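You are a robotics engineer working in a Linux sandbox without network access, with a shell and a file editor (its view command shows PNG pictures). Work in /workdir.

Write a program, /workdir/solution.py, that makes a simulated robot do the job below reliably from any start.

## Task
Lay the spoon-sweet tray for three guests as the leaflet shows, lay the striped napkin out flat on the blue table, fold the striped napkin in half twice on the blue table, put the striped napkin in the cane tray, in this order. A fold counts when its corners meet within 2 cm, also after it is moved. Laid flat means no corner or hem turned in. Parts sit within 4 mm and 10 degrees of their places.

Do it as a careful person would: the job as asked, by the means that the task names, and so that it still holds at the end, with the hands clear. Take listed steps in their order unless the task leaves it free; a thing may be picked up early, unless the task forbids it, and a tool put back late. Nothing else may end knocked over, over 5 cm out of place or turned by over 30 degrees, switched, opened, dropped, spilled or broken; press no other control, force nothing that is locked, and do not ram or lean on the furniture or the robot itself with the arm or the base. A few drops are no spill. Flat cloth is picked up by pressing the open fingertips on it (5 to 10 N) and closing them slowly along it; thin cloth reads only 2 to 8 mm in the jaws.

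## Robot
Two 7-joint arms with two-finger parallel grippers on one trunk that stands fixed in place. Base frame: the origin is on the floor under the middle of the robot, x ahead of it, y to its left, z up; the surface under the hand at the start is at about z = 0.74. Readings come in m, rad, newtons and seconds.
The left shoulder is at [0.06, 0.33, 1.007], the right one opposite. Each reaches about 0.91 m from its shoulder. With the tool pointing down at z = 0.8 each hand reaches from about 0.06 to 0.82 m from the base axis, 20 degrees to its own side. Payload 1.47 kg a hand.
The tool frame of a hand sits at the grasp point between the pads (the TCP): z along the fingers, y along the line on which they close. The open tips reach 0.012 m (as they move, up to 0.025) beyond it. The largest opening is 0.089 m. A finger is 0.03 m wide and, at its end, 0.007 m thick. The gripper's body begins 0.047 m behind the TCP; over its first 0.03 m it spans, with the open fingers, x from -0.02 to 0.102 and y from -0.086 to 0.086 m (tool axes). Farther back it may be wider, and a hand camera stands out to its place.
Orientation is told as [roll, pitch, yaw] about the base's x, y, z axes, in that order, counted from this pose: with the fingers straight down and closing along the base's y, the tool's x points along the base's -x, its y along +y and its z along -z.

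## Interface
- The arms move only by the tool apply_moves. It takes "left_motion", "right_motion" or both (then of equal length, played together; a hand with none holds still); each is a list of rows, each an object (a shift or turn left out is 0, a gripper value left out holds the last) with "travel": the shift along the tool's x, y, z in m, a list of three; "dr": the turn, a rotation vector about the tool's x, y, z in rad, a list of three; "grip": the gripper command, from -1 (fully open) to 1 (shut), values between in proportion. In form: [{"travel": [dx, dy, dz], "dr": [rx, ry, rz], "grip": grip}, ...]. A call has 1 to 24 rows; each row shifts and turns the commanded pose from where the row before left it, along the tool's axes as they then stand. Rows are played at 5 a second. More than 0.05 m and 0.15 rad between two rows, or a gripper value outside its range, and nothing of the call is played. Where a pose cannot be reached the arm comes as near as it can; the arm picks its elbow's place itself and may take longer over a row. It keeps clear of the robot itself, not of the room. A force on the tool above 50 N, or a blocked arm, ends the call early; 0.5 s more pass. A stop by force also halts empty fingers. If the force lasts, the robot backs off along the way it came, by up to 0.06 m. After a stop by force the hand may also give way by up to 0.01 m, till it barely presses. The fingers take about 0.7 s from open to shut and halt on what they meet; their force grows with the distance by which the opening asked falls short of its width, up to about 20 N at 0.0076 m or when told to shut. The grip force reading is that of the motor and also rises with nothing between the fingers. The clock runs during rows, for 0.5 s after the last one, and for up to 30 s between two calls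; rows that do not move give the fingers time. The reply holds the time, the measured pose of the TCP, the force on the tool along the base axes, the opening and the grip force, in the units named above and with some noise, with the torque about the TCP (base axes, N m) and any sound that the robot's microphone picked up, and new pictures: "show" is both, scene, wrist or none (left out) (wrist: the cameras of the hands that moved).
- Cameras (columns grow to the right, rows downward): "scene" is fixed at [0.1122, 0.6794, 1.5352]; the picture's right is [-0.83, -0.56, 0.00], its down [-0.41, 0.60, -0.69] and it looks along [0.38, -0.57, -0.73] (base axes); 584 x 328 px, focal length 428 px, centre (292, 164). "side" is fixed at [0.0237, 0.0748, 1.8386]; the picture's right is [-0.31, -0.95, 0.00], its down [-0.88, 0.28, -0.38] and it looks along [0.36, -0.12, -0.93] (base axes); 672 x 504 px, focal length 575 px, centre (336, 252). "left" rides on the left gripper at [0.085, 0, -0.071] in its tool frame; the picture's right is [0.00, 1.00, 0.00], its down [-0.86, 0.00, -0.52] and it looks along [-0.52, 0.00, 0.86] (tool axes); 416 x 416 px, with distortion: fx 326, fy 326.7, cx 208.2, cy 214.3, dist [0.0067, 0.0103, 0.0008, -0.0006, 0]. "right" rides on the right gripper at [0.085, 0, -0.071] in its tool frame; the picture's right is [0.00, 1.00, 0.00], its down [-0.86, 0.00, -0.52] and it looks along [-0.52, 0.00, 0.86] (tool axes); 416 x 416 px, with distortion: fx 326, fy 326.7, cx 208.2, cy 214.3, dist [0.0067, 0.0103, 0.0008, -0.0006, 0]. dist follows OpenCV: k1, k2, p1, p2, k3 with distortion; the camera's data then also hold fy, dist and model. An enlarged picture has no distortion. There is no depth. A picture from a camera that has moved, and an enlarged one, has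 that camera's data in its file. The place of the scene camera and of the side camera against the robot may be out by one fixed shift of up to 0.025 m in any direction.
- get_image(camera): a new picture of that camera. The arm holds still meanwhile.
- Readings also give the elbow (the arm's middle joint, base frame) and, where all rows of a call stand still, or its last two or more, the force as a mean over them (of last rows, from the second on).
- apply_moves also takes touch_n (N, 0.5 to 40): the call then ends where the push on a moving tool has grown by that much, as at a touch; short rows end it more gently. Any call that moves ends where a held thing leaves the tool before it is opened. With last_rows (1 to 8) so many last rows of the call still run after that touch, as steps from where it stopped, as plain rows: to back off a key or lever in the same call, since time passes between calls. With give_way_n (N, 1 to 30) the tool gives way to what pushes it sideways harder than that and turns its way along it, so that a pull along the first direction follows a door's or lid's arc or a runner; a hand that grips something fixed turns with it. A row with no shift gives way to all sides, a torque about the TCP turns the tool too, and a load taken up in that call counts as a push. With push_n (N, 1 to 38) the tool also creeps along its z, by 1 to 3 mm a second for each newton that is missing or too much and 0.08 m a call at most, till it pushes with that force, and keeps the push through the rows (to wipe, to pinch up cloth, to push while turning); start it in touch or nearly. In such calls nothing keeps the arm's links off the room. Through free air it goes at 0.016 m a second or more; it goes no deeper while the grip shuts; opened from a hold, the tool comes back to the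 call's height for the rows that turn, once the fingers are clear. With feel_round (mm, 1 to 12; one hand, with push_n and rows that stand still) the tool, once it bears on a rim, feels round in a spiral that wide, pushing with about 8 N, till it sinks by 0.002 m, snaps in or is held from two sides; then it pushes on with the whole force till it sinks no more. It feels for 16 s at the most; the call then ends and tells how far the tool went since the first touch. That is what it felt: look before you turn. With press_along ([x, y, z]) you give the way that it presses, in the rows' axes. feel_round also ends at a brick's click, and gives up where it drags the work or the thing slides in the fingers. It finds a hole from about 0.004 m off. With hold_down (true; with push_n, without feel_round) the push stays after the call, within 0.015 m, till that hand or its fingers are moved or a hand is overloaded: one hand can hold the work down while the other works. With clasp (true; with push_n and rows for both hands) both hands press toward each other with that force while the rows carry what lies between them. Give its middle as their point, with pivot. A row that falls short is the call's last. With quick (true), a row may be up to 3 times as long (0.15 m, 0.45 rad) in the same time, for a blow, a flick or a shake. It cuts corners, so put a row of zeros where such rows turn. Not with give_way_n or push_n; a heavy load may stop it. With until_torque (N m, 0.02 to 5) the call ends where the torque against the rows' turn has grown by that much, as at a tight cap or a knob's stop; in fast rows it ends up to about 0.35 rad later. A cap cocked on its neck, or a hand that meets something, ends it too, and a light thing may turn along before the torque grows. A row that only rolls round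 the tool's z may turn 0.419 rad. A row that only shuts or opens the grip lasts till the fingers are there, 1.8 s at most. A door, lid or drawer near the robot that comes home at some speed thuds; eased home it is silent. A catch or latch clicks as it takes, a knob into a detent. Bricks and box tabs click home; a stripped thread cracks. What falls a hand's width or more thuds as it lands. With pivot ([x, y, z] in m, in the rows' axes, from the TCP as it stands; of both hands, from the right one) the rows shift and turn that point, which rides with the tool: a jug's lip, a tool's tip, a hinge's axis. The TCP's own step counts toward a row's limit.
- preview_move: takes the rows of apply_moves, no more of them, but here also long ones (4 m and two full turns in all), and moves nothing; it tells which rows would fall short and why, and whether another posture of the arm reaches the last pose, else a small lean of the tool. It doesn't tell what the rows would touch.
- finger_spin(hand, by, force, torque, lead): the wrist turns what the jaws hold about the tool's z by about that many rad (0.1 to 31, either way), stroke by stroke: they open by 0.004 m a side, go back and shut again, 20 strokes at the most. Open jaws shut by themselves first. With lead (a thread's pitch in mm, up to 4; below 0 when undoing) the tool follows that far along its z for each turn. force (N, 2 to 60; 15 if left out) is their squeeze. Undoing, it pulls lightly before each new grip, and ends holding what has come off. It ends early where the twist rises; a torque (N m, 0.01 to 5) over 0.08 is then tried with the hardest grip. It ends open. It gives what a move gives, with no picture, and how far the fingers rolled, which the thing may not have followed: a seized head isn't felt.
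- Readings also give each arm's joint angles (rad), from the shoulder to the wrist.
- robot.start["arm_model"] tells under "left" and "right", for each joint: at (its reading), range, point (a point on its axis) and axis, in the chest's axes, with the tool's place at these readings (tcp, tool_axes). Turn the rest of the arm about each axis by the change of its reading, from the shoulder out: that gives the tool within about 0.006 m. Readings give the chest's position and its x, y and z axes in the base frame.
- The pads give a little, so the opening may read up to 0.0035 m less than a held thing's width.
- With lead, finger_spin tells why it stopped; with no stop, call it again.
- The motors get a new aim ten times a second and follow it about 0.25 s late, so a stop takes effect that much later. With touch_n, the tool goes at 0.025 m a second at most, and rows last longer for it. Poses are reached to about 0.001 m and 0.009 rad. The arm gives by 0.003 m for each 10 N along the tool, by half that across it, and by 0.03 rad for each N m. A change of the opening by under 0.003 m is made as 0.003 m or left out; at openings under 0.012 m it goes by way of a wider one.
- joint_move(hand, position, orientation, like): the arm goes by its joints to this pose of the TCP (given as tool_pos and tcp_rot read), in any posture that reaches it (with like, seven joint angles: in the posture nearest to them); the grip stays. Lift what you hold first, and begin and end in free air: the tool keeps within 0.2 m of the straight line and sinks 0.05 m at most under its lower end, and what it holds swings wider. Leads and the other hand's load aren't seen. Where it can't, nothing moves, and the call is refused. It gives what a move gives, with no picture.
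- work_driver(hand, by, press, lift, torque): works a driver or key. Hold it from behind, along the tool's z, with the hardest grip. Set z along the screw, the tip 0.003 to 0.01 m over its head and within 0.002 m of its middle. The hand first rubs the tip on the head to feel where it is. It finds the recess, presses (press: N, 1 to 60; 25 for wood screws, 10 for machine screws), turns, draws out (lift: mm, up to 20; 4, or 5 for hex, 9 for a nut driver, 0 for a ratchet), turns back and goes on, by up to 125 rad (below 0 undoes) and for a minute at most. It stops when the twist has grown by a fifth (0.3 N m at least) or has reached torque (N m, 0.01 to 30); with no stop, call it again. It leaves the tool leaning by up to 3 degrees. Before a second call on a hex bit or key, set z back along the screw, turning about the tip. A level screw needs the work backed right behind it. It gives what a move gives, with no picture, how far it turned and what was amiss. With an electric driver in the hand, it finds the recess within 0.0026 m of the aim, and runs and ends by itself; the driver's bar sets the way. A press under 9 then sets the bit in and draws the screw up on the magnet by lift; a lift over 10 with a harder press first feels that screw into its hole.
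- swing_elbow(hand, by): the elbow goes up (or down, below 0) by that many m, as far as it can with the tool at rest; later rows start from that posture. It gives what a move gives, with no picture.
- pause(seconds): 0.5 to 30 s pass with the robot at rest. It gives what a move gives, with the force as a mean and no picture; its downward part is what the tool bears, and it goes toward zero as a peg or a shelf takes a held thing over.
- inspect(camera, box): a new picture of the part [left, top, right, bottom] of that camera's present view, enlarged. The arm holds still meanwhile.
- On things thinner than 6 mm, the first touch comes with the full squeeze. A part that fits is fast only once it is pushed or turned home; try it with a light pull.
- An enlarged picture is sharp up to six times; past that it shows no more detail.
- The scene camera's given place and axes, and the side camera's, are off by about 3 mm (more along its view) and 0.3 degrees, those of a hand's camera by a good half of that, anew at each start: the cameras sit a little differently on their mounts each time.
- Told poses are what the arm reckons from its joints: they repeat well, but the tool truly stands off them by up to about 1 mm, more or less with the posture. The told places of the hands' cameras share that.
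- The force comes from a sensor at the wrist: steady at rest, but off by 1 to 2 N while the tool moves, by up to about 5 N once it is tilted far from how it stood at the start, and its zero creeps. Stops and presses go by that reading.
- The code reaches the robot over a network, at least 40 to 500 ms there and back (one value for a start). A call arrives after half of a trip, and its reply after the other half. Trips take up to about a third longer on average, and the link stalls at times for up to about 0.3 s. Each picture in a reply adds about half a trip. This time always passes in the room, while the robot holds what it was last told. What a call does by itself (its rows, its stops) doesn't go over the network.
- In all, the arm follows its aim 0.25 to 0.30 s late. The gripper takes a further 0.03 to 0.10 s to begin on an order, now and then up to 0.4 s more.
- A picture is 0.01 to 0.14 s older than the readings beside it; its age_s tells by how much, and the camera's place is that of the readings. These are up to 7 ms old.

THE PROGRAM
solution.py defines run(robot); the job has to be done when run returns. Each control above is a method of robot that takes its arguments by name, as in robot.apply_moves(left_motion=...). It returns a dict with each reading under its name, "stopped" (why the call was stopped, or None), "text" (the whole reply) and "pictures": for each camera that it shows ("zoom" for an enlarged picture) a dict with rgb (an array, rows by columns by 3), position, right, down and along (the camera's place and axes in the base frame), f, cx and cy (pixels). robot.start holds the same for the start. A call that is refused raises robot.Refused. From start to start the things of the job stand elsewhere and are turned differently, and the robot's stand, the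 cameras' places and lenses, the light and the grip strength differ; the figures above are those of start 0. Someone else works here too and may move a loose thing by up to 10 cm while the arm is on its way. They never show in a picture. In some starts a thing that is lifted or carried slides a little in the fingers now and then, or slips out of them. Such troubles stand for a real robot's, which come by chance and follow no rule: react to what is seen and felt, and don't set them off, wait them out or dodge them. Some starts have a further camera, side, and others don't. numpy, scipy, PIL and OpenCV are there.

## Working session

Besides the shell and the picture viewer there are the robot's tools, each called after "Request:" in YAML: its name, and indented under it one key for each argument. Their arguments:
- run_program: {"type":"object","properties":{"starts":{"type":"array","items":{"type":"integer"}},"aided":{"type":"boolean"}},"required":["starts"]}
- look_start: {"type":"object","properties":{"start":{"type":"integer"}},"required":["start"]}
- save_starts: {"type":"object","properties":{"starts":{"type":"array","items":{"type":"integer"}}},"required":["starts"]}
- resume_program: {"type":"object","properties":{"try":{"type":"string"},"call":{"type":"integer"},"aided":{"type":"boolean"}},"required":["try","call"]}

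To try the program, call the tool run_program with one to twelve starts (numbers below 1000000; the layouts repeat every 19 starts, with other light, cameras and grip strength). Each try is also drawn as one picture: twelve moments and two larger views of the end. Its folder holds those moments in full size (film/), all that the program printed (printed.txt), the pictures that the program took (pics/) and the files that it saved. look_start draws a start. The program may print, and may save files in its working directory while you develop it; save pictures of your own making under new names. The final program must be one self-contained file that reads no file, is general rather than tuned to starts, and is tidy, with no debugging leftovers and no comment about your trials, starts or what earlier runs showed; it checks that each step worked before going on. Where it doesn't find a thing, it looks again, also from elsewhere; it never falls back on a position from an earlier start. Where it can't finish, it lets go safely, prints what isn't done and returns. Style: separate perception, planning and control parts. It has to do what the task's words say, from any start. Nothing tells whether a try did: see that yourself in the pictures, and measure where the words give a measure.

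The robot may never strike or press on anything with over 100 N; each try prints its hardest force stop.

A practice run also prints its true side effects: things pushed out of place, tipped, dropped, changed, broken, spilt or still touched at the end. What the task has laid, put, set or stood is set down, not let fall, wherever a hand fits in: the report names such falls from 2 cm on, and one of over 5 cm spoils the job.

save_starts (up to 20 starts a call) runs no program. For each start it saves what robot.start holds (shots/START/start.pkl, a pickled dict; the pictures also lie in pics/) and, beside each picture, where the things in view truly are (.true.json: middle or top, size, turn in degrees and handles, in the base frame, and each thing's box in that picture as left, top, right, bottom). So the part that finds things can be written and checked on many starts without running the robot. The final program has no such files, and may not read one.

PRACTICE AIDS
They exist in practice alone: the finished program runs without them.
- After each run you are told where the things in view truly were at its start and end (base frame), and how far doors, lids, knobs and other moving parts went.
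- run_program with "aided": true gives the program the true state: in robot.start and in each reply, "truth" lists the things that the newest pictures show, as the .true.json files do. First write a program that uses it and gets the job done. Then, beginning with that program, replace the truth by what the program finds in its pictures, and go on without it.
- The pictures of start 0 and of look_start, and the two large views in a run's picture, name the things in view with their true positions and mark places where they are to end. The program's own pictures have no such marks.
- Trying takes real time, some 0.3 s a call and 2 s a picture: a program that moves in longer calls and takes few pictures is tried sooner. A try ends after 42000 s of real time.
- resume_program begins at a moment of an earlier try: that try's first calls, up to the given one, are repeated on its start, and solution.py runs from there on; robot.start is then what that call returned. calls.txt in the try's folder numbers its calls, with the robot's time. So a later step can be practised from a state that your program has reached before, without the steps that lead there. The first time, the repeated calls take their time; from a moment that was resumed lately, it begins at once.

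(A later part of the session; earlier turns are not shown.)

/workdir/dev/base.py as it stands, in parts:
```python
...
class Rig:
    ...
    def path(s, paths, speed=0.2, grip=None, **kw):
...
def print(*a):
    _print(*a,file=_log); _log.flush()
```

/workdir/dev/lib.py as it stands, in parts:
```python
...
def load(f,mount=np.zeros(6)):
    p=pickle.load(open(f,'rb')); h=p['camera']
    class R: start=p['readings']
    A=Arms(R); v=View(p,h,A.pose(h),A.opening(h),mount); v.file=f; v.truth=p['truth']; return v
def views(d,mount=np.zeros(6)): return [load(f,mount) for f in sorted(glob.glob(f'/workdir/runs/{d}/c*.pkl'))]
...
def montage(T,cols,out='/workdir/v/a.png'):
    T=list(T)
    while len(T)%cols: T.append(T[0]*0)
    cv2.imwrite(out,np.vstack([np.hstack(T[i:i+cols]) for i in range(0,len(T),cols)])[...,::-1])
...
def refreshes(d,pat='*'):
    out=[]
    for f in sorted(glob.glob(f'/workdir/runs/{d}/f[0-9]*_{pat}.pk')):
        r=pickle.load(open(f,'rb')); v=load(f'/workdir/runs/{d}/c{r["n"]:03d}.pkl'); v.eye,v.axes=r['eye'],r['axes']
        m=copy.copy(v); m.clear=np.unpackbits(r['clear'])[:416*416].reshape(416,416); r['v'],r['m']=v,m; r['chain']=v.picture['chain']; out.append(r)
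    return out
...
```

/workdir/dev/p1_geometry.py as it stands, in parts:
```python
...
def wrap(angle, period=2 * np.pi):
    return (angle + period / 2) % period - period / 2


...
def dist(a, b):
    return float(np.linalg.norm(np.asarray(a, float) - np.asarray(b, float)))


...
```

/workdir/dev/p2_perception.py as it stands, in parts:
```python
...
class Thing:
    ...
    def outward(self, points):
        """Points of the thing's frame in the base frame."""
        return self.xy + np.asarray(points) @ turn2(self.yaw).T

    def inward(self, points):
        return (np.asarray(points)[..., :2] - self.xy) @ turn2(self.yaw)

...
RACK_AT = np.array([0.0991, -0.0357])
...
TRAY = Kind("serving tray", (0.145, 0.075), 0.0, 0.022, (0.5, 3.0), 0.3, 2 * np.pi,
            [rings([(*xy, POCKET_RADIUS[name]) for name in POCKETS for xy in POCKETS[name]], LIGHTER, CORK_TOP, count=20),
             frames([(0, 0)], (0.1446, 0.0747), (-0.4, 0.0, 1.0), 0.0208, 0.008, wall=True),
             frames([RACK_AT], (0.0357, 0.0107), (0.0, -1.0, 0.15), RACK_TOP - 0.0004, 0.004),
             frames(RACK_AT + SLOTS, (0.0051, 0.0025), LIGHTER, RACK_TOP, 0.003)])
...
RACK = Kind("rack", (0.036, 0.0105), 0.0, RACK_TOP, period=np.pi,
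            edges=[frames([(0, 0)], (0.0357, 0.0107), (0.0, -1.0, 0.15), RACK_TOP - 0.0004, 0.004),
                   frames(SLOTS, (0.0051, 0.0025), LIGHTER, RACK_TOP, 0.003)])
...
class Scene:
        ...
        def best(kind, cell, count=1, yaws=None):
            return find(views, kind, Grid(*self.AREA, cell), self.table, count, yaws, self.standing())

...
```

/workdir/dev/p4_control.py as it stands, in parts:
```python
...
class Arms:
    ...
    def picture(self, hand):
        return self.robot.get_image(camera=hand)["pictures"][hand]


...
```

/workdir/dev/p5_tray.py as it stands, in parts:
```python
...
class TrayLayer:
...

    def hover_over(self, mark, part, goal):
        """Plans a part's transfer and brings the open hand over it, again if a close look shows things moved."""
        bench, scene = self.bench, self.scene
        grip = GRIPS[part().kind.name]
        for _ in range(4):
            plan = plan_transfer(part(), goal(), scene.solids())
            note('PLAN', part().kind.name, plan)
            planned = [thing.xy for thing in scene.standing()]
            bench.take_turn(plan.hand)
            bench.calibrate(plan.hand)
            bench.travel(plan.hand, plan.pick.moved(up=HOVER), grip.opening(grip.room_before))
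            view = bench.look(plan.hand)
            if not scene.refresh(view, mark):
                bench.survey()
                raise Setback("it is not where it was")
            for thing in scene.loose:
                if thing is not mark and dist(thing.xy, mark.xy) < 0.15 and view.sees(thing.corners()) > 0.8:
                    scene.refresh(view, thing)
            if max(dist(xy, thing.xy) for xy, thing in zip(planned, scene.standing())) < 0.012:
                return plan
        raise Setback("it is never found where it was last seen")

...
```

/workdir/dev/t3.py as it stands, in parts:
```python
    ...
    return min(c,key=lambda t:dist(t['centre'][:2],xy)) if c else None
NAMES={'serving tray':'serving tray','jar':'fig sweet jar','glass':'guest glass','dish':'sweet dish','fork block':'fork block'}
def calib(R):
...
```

View /workdir/v/a.png

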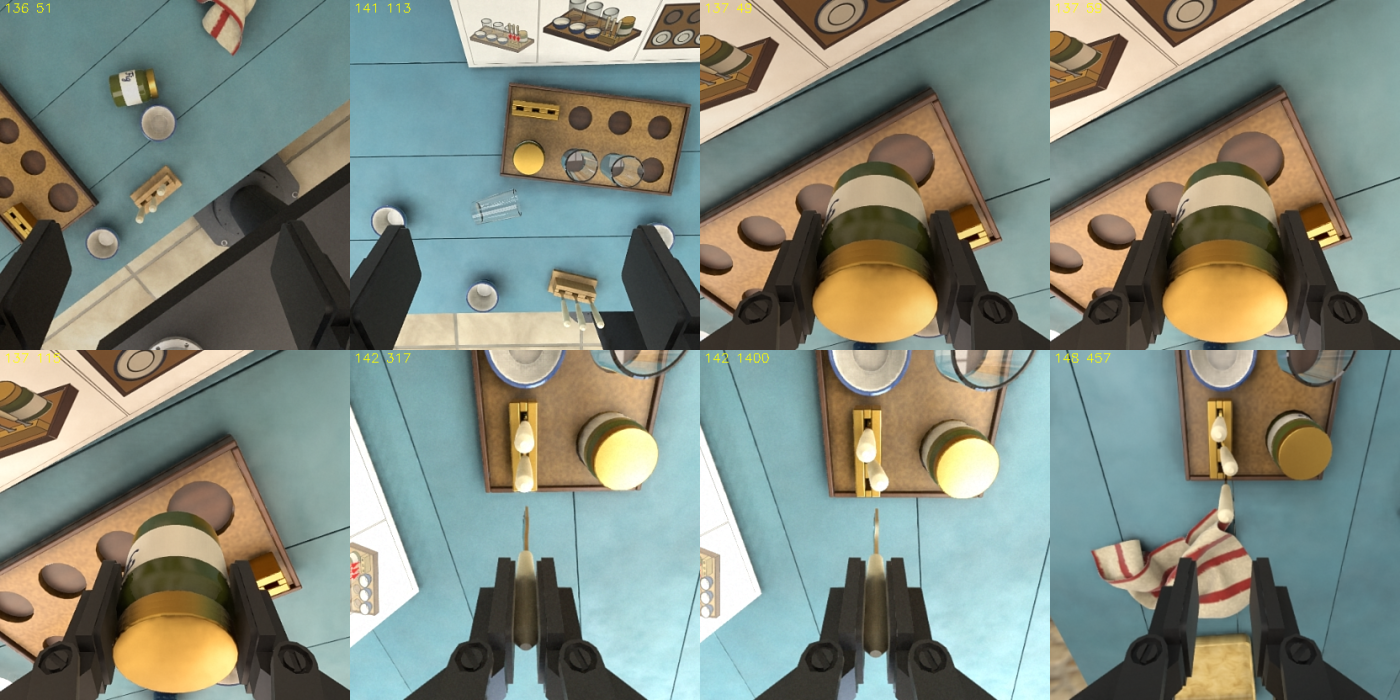

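```bash
cd /workdir; cat > /tmp/a.py <<'E'
import sys; sys.path.insert(0,'dev')
from lib import *
for s in (130,135,139,140,142,144,148):
    d=f'015_start{s}'; print('==',s); k=0
    for r in refreshes(d,'align'):
        if r['kind']!='rack': continue
        v=r['v']; best=None
        for t in v.truth:
            if 'centre' in t and t['name']=='sweet fork':
                q=(np.array(t['centre'])-v.tool.p)@v.tool.R
                if np.hypot(q[0],q[1])<0.015 and q[2]<0.06: best=(t,q)
        tr=[t for t in v.truth if t['name']=='serving tray' and 'centre' in t]
        if not best or not tr: continue
        T=Thing(TRAY,np.array(tr[0]['centre'][:2]),np.radians(tr[0]['yaw'])); 
        if dist(T.outward(RACK_AT),r['after'][0])>0.05: T.yaw+=np.pi
        k+=1
        if k>9: break
        print('  ',r['n'],v.hand[0],r['ok'],'fork',(best[1]*1000).round(1),'yaw',round(np.degrees(wrap(np.radians(best[0]['yaw'])-v.tool.yaw,np.pi))),'rack err',((r['after'][0]-T.outward(RACK_AT))@v.tool.R[:2,:2]*1000).round(1),'moved',((r['after'][0]-r['before'][0])@v.tool.R[:2,:2]*1000).round(1),'yawerr',round(np.degrees(wrap(r['after'][1]-T.yaw)),1),'slot',(Thing(RACK,*r['after']).inward(v.tool.xy)*1000).round(0), 'cam',round(np.cos(v.tool.yaw-T.yaw)))
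E
OMP_NUM_THREADS=1 python3 /tmp/a.py
```

```text
== 130
   241 l True fork [-1.4 -0.5 44.4] yaw 0 rack err [-0.7 -1.7] moved [-0.2  0.2] yawerr 0.3 slot [-23.   0.] cam -1
   257 l True fork [-1.2 -0.4 44.8] yaw 0 rack err [-0.7 -1.8] moved [-0.1 -0.1] yawerr 0.3 slot [-24.  -1.] cam -1
   282 l True fork [-1.6  0.4 44.7] yaw 1 rack err [-1.1 -0.9] moved [-0.4  1. ] yawerr 0.3 slot [0. 2.] cam -1
   310 l True fork [-0.2  0.3 44.8] yaw 0 rack err [-0.2 -1.4] moved [ 1.  -0.5] yawerr 0.3 slot [23.  1.] cam -1
== 135
   209 l True fork [-0.1  0.8 44.4] yaw 0 rack err [-0.9 -1. ] moved [0.3 0.8] yawerr -0.3 slot [-24.   1.] cam -1
   228 l True fork [ 1.   0.6 45.7] yaw 0 rack err [-1.5 -1.1] moved [-0.5 -0.1] yawerr -0.3 slot [-0.  1.] cam -1
   245 l True fork [-0.   1.1 45. ] yaw 0 rack err [-1.6 -1.1] moved [-0.1 -0. ] yawerr -0.3 slot [26.  1.] cam -1
   265 l True fork [ 0.2  0.5 45.5] yaw 0 rack err [-1.1 -1.3] moved [ 0.5 -0.1] yawerr -0.3 slot [24.  0.] cam -1
== 139
   214 l True fork [-0.3  0.8 44.5] yaw 0 rack err [ 0.4 -1.8] moved [ 0.3 -0.6] yawerr -0.3 slot [-24.  -0.] cam 1
   237 l True fork [-0.8  0.5 44.3] yaw 0 rack err [ 0.3 -1.8] moved [-0.2 -0. ] yawerr -0.3 slot [-24.   0.] cam 1
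   260 l False fork [ 0.7  0.7 45. ] yaw 0 rack err [ 0.3 -1.8] moved [-0.  0.] yawerr -0.3 slot [-0. -0.] cam 1
   264 l False fork [ 0.4 -0.1 45.4] yaw -1 rack err [ 3.2 -2.3] moved [0. 0.] yawerr -0.2 slot [0. 1.] cam 1
   268 l False fork [-0.5  0.7 45. ] yaw 0 rack err [-0.8 -2.6] moved [-0. -0.] yawerr -0.0 slot [-1. -1.] cam 1
   288 l False fork [ 0.3  0.1 44.7] yaw -1 rack err [-0.8 -2.6] moved [-0. -0.] yawerr -0.0 slot [0. 1.] cam 1
   292 l False fork [ 0.4  0.4 45. ] yaw -1 rack err [-0.3 -2.2] moved [ 0. -0.] yawerr -0.3 slot [-0.  0.] cam 1
   296 l False fork [ 0.3  0.4 45.4] yaw 0 rack err [-0.5 -2.4] moved [0. 0.] yawerr -0.2 slot [-1. -0.] cam 1
   322 l False fork [-0.3  0.5 44.8] yaw 0 rack err [-0.5 -2.4] moved [0. 0.] yawerr -0.2 slot [23. -1.] cam 1
== 140
   190 l True fork [-1.3 -0.9 46.3] yaw -1 rack err [0.7 0.2] moved [-0.1 -0.2] yawerr 0.1 slot [-25.  -0.] cam 1
   206 l False fork [ 0.1 -0.4 44.9] yaw 0 rack err [0.7 0.3] moved [0. 0.] yawerr 0.1 slot [-1.  1.] cam 1
   210 l False fork [-0.3 -0.2 45.4] yaw 0 rack err [0.5 0.1] moved [0. 0.] yawerr -0.9 slot [0. 1.] cam 1
   214 l False fork [-1.1 -0.4 45.2] yaw 0 rack err [0.5 0.3] moved [ 0. -0.] yawerr -0.9 slot [-1. -0.] cam 1
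   231 l False fork [ 0.2  0.  45.8] yaw 0 rack err [0.5 0.3] moved [ 0. -0.] yawerr -0.9 slot [24.  0.] cam 1
   235 l False fork [-0.5 -0.2 45.9] yaw 0 rack err [4.4 4. ] moved [-0.  0.] yawerr 0.1 slot [24.  0.] cam 1
   239 l False fork [ 0.  -0.5 45.5] yaw 0 rack err [4.2 3.8] moved [-0. -0.] yawerr 0.3 slot [24. -0.] cam 1
   257 l False fork [ 0.1  0.1 45.2] yaw 0 rack err [4.2 3.8] moved [-0. -0.] yawerr 0.3 slot [24.  0.] cam 1
   261 l False fork [ 0.2 -0.5 45.4] yaw 0 rack err [4.5 4. ] moved [0. 0.] yawerr 0.1 slot [24.  0.] cam 1
== 142
   1009 l False fork [ 0.3  0.8 45.8] yaw 12 rack err [4. 7.] moved [0. 0.] yawerr 0.0 slot [25. -1.] cam 1
   1013 l False fork [-0.1  0.4 44.9] yaw 12 rack err [4.4 7.2] moved [0. 0.] yawerr -0.0 slot [25. -0.] cam 1
   1017 l False fork [ 0.3 -0.4 44.8] yaw 12 rack err [3.6 7.1] moved [0. 0.] yawerr 0.2 slot [24. -1.] cam 1
   1054 l False fork [-1.2 -0.9 43.5] yaw 11 rack err [3.6 7.1] moved [0. 0.] yawerr 0.2 slot [25.  0.] cam 1
   1058 l False fork [-1.8 -0.4 44.4] yaw 10 rack err [4.4 7.2] moved [0. 0.] yawerr 0.1 slot [24.  0.] cam 1
   1062 l False fork [-1.5 -0.  44.7] yaw 10 rack err [3.4 7.5] moved [0. 0.] yawerr 0.2 slot [23.  0.] cam 1
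   1074 l False fork [-1.6 -0.  43.9] yaw 10 rack err [3.5 7.5] moved [0. 0.] yawerr 0.2 slot [24. -0.] cam 1
   1078 l False fork [-1.6 -0.3 43.5] yaw 9 rack err [4.3 7.2] moved [0. 0.] yawerr 0.0 slot [24.  0.] cam 1
   1082 l False fork [-1.   0.1 44.8] yaw 10 rack err [3.5 7.4] moved [0. 0.] yawerr 0.2 slot [25. -0.] cam 1
== 144
   201 l True fork [-1.2 -0.1 44.4] yaw 0 rack err [-0.8 -2.2] moved [-1.7 -2.3] yawerr -0.0 slot [-27.   2.] cam 1
   220 l False fork [ 0.6  0.5 44.6] yaw 0 rack err [-0.8 -2.2] moved [0. 0.] yawerr -0.0 slot [ 0. -1.] cam 1
   224 l False fork [ 0.4  0.7 45. ] yaw 0 rack err [-1.3 -2.1] moved [0. 0.] yawerr -0.6 slot [-0. -1.] cam 1
   228 l False fork [ 0.4  0.7 44.8] yaw 0 rack err [-1.2 -2.1] moved [0. 0.] yawerr -0.4 slot [ 1. -0.] cam 1
   243 l False fork [ 0.   0.5 44.8] yaw -1 rack err [-1.2 -2.1] moved [0. 0.] yawerr -0.4 slot [23. -1.] cam 1
   247 l False fork [-0.4  0.3 44.9] yaw 0 rack err [2.9 2.6] moved [-0.  0.] yawerr -0.4 slot [23.  1.] cam 1
   251 l False fork [ 0.5  0.3 44.7] yaw 0 rack err [ 2.2 -2.2] moved [0. 0.] yawerr -0.0 slot [23.  0.] cam 1
== 148
   261 r True fork [ 0.9 -0.  44.3] yaw -1 rack err [0.1 0.2] moved [-0.2 -0.1] yawerr -0.3 slot [-24.   1.] cam 1
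   284 r False fork [-0.1  1.2 45.1] yaw 0 rack err [0.1 0.2] moved [-0. -0.] yawerr -0.3 slot [ 0. -0.] cam 1
   288 r False fork [-0.1  0.1 46. ] yaw 0 rack err [0.1 0.1] moved [0. 0.] yawerr -1.0 slot [0. 1.] cam 1
   292 r False fork [-0.6 -0.1 46.6] yaw 0 rack err [ 0.2 -0.1] moved [0. 0.] yawerr -1.3 slot [0. 0.] cam 1
   315 r False fork [ 0.   0.1 45.2] yaw -1 rack err [ 0.2 -0.1] moved [0. 0.] yawerr -1.3 slot [25.  0.] cam 1
   319 r False fork [-0.3 -0.1 45.3] yaw -1 rack err [4.4 3.5] moved [0. 0.] yawerr -0.2 slot [25. -0.] cam 1
   323 r False fork [-0.3 -0.4 46.3] yaw -1 rack err [3.9 3.1] moved [0. 0.] yawerr -0.2 slot [24.  0.] cam 1
   346 r False fork [-0.6  0.3 44.7] yaw -1 rack err [4. 3.] moved [0. 0.] yawerr -0.2 slot [25. -0.] cam 1
   350 r False fork [-0.  -0.8 46.5] yaw -1 rack err [4.4 3.4] moved [0. 0.] yawerr -0.3 slot [24.  0.] cam 1
```

```bash
cd /workdir; cat > /tmp/a.py <<'E'
import sys; sys.path.insert(0,'dev')
from lib import *
import re
T=[]; d='015_start137'
for v in views(d):
    ch=v.picture['chain']; n=int(v.file[-7:-4])
    j=[t for t in v.truth if t['name']=='fig sweet jar' and 'centre' in t]
    if not j or 'survey' in ch or 'calibrate' in ch: continue
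    q=((np.array(j[0]['centre'])-v.tool.p)@v.tool.R*1000).round(0)
    if 'hover_over' in ch or not T or np.abs(q-last).max()>1.5:
        print(n,ch[1],v.picture['readings']['time_s'],j[0]['centre'],q,v.picture['readings']['left_width'],{k:x for k,x in j[0].items() if k not in('name','centre','box','size')})
        im=v.picture['rgb'].copy(); cv2.putText(im,f'{n}',(4,14),0,0.5,(255,255,0),1); T.append(cv2.resize(im,(260,260),interpolation=cv2.INTER_AREA))
    last=q
montage(T[:12],6)
E
OMP_NUM_THREADS=1 python3 /tmp/a.py | cut -c1-200 | head -20; grep "refresh jar\|PLAN" runs/015_start137/log.txt | cut -c1-150
```

```text
38 hover_over 82.5 [0.443, 0.466, 0.774] [  1.   1. 117.] 0.0646 {'yaw': 85.0, 'tilt': 0, 'foot_top_z': [0.74, 0.808]}
49 aim 97.0 [0.722, 0.078, 0.848] [-2.  1. 23.] 0.048 {'yaw': 40.0, 'tilt': 1, 'foot_top_z': [0.813, 0.882]}
79 aim 130.9 [0.718, 0.081, 0.895] [-3.  0. 22.] 0.048 {'yaw': 40.0, 'tilt': 0, 'foot_top_z': [0.86, 0.929]}
165 aim 233.9 [0.719, 0.08, 0.886] [-2.  1. 27.] 0.0477 {'yaw': 39.0, 'tilt': 0, 'foot_top_z': [0.851, 0.92]}
222 aim 289.5 [0.72, 0.08, 0.843] [-3.  0. 26.] 0.0477 {'yaw': 40.0, 'tilt': 0, 'foot_top_z': [0.809, 0.877]}
240 hover_over 319.1 [0.442, 0.467, 0.774] [-25.   1. 112.] 0.0653 {'yaw': 84.0, 'tilt': 0, 'foot_top_z': [0.74, 0.808]}
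248 aim 331.1 [0.723, 0.079, 0.85] [-4.  1. 21.] 0.0477 {'yaw': 111.0, 'tilt': 0, 'foot_top_z': [0.816, 0.884]}
256 aim 341.2 [0.724, 0.077, 0.843] [-5.  1. 26.] 0.0477 {'yaw': 112.0, 'tilt': 0, 'foot_top_z': [0.809, 0.877]}
423 hover_over 522.6 [0.439, 0.466, 0.774] [-23.   1. 114.] 0.0653 {'yaw': 84.0, 'tilt': 0, 'foot_top_z': [0.74, 0.808]}
429 aim 533.1 [0.724, 0.077, 0.842] [-5.  2. 27.] 0.0477 {'yaw': 112.0, 'tilt': 1, 'foot_top_z': [0.807, 0.876]}
535 aim 644.1 [0.723, 0.077, 0.842] [-6.  1. 28.] 0.0477 {'yaw': 112.0, 'tilt': 0, 'foot_top_z': [0.808, 0.876]}
606 hover_over 725.4 [0.439, 0.465, 0.774] [-22.  -0. 114.] 0.0653 {'yaw': 85.0, 'tilt': 0, 'foot_top_z': [0.74, 0.808]}
612 aim 735.7 [0.724, 0.078, 0.851] [-4.  1. 20.] 0.0477 {'yaw': 112.0, 'tilt': 1, 'foot_top_z': [0.816, 0.885]}
618 aim 741.6 [0.723, 0.079, 0.983] [-5.  1. 27.] 0.0477 {'yaw': 112.0, 'tilt': 0, 'foot_top_z': [0.949, 1.017]}
647 aim 772.5 [0.722, 0.078, 0.836] [-6.  1. 33.] 0.0477 {'yaw': 112.0, 'tilt': 0, 'foot_top_z': [0.802, 0.87]}
658 aim 783.6 [0.723, 0.078, 0.901] [-7.  1. 38.] 0.0474 {'yaw': 112.0, 'tilt': 0, 'foot_top_z': [0.867, 0.936]}
668 aim 796.0 [0.723, 0.078, 0.833] [-7.  1. 36.] 0.0474 {'yaw': 112.0, 'tilt': 0, 'foot_top_z': [0.798, 0.867]}
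672 aim 799.8 [0.724, 0.077, 0.827] [-8.  2. 42.] 0.0461 {'yaw': 111.0, 'tilt': 3, 'foot_top_z': [0.792, 0.863]}
696 aim 827.1 [0.725, 0.078, 0.825] [-8.  0. 45.] 0.0445 {'yaw': 111.0, 'tilt': 3, 'foot_top_z': [0.789, 0.861]}
698 aim 829.1 [0.724, 0.078, 0.96] [-8.  0. 49.] 0.0442 {'yaw': 112.0, 'tilt': 1, 'foot_top_z': [0.926, 0.995]}
PLAN jar Transfer(hand='left', tilt=0.0, pick=P(0.4428 0.4663 h0.0549 y3.49 l-0.00,-0.00), place=P(0.7034 0.0665 h0.0629 y9.00 l-0.00,0.00), cost=np.f
   refresh jar [0.4441 0.4668] [0.0013 0.0005] 0.0 0.6562
PLAN jar Transfer(hand='left', tilt=-0.2, pick=P(0.4441 0.4668 h0.0545 y2.27 l0.13,-0.15), place=P(0.7233 0.0789 h0.0625 y9.02 l0.18,-0.08), cost=np.f
   refresh jar [0.44   0.4662] [-0.0042 -0.0006] 0.0 0.8125
PLAN jar Transfer(hand='left', tilt=-0.2, pick=P(0.4400 0.4662 h0.0545 y2.27 l0.13,-0.15), place=P(0.7233 0.0789 h0.0625 y9.02 l0.18,-0.08), cost=np.f
   refresh jar [0.4375 0.4657] [-0.0025 -0.0005] 0.0 0.8438
PLAN jar Transfer(hand='left', tilt=-0.2, pick=P(0.4375 0.4657 h0.0545 y2.27 l0.13,-0.15), place=P(0.7233 0.0789 h0.0625 y9.02 l0.18,-0.08), cost=np.f
   refresh jar [0.4368 0.4647] [-0.0007 -0.0009] 0.0 0.8438
```

View /workdir/v/a.png

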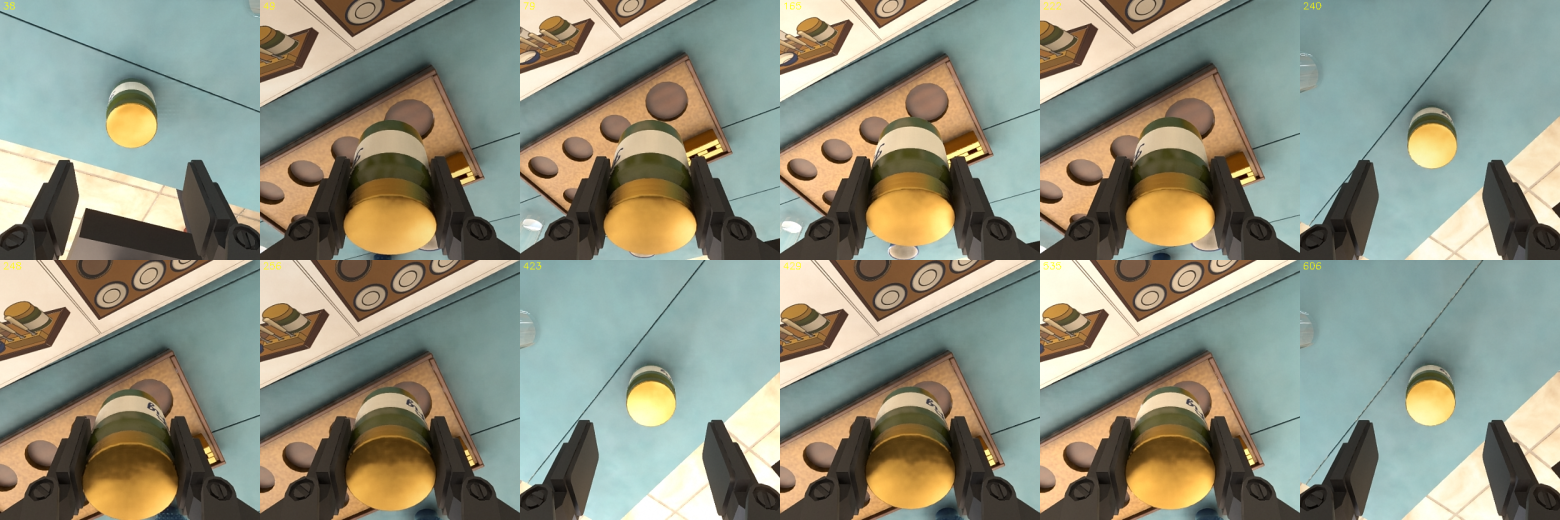

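```bash
cd /workdir; wc -l dev/*.py solution.py; cat dev/p1_geometry.py
```

```text
    90 dev/base.py
    10 dev/build.py
    26 dev/cam.py
    52 dev/debug.py
    45 dev/lib.py
    37 dev/m1.py
    24 dev/m2.py
     9 dev/m3.py
    29 dev/m4.py
    32 dev/m5.py
    35 dev/m6.py
    37 dev/m7.py
    13 dev/m8.py
    12 dev/mont.py
    13 dev/moves.py
    21 dev/ortho.py
   146 dev/p1_geometry.py
   405 dev/p2_perception.py
   137 dev/p3_planning.py
   188 dev/p4_control.py
   188 dev/p5_tray.py
    11 dev/p9_run.py
     7 dev/pk.py
    12 dev/t1.py
    25 dev/t2.py
    33 dev/t3.py
    11 dev/t4.py
    29 dev/x_measure.py
    38 dev/x_survey.py
  1127 solution.py
  2842 total
"""Lays the spoon-sweet tray, then spreads, folds and stows the striped napkin."""
import copy
import itertools
from dataclasses import dataclass, field

import cv2
import numpy as np
from scipy import ndimage, optimize
from scipy.spatial.transform import Rotation

# ======================================================================================
# Geometry
# ======================================================================================

TABLE_Z = 0.74
HANDS = ("left", "right")
SHOULDER = {"left": np.array([0.06, 0.33, 1.007]), "right": np.array([0.06, -0.33, 1.007])}
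TOOL_DOWN = np.diag([-1.0, 1.0, -1.0])
CAMERA_AT = np.array([0.085, 0.0, -0.071])
CAMERA_PITCH = 0.543
MAX_OPENING = 0.0887
UP = np.array([0.0, 0.0, 1.0])


class Trouble(Exception):
    """A step that cannot be completed."""


def wrap(angle, period=2 * np.pi):
    return (angle + period / 2) % period - period / 2


def unit(v):
    v = np.asarray(v, float)
    return v / max(np.linalg.norm(v), 1e-12)


def heading(angle):
    return np.array([np.cos(angle), np.sin(angle)])


def bearing(v):
    return float(np.arctan2(v[1], v[0]))


def turn2(angle):
    c, s = np.cos(angle), np.sin(angle)
    return np.array([[c, -s], [s, c]])


def dist(a, b):
    return float(np.linalg.norm(np.asarray(a, float) - np.asarray(b, float)))


def lifted(xy, height):
    """Table points raised to a height over the table top."""
    xy = np.asarray(xy, float)[..., :2]
    z = np.broadcast_to(TABLE_Z + np.asarray(height, float), xy.shape[:-1])
    return np.concatenate([xy, z[..., None]], -1)


def rotation(vector):
    return cv2.Rodrigues(np.asarray(vector, float))[0]


class Pose:
    """A tool pose: place, turn about the vertical, and the way the fingers lean from straight down."""

    def __init__(self, p, yaw=0.0, lean=(0.0, 0.0)):
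        self.p, self.yaw, self.lean = np.array(p, float), float(yaw), np.array(lean, float)
        self.R = rotation([self.lean[1], -self.lean[0], 0.0]) @ rotation([0.0, 0.0, self.yaw]) @ TOOL_DOWN

    @staticmethod
    def from_axes(p, R, near_yaw):
        z = R[:, 2]
        lean = unit(z[:2]) * np.arctan2(np.hypot(z[0], z[1]), -z[2])
        upright = rotation([lean[1], -lean[0], 0.0]).T @ R @ TOOL_DOWN
        return Pose(p, near_yaw + wrap(bearing(upright[:, 0]) - near_yaw), lean)

    @property
    def xy(self):
        return self.p[:2]

    @property
    def height(self):
        return self.p[2] - TABLE_Z

    def at(self, p):
        return Pose(p, self.yaw, self.lean)

    def moved(self, xy=(0.0, 0.0), up=0.0):
        return self.at(self.p + [xy[0], xy[1], up])

    def at_height(self, height):
        return self.at(lifted(self.p, height))

    def mix(self, other, t):
        return Pose(self.p + (other.p - self.p) * t, self.yaw + (other.yaw - self.yaw) * t,
                    self.lean + (other.lean - self.lean) * t)


def arm_posture(hand, pose):
    """With the elbow up: distance from shoulder to wrist, wrist bend, and the tool's turn on the wrist."""
    z = pose.R[:, 2]
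    flange = pose.p - 0.247 * z - SHOULDER[hand]
    out = unit([flange[0], flange[1], 0.0])
    link = unit(out - (out @ z) * z)
    for _ in range(4):
        wrist = flange - 0.076 * link
        span = np.linalg.norm(wrist)
        ahead = wrist / span
        upward = unit(UP - ahead[2] * ahead)
        dip = np.arccos(np.clip((0.3512 ** 2 + span ** 2 - 0.2977 ** 2) / (2 * 0.3512 * span), -1, 1)) + 0.2225
        forearm = np.cos(dip) * ahead - np.sin(dip) * upward
        link = unit(forearm - (forearm @ z) * z)
    bend = np.arccos(np.clip(forearm @ z, -1, 1)) * np.sign(link @ out)
    turn = np.arctan2(link @ -pose.R[:, 1], link @ -pose.R[:, 0]) % (2 * np.pi)
    return span, bend, turn


def reach_margin(hand, pose):
    """Positive where the arm takes the pose with room to spare; roughly in metres."""
    span, bend, turn = arm_posture(hand, pose)
    return min(0.638 - span, span - 0.165, 0.1 * (bend - 0.2), 0.1 * (np.pi - 0.35 - abs(turn - np.pi)))


def wound(hand, pose):
    """The same pose, with its yaw counted on the branch that the wrist's last joint can follow."""
    ahead = bearing(pose.p - 0.2 * pose.R[:, 2] - SHOULDER[hand])
    near = ahead + arm_posture(hand, pose)[2]
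    return Pose(pose.p, near + wrap(pose.yaw - near), pose.lean)


def viewing_pose(target, distance, yaw, slant, row=0.0):
    """The tool pose whose camera sees a point from that distance, `slant` off the vertical toward `yaw`,
    `row` rad above the picture's middle."""
    pose = Pose([0, 0, 0], yaw, heading(yaw) * (slant + row - CAMERA_PITCH))
    sight = np.append(heading(yaw) * np.sin(slant), -np.cos(slant))
    return pose.at(np.asarray(target, float) - distance * sight - pose.R @ CAMERA_AT)



def tip_length(opening):
    """How far the fingertips reach beyond the TCP."""
    return float(np.interp(opening, [0.0, 0.02, 0.04, 0.05, 0.062, 0.075, MAX_OPENING],
                           [0.0248, 0.025, 0.024, 0.0228, 0.0208, 0.0175, 0.012]))
```

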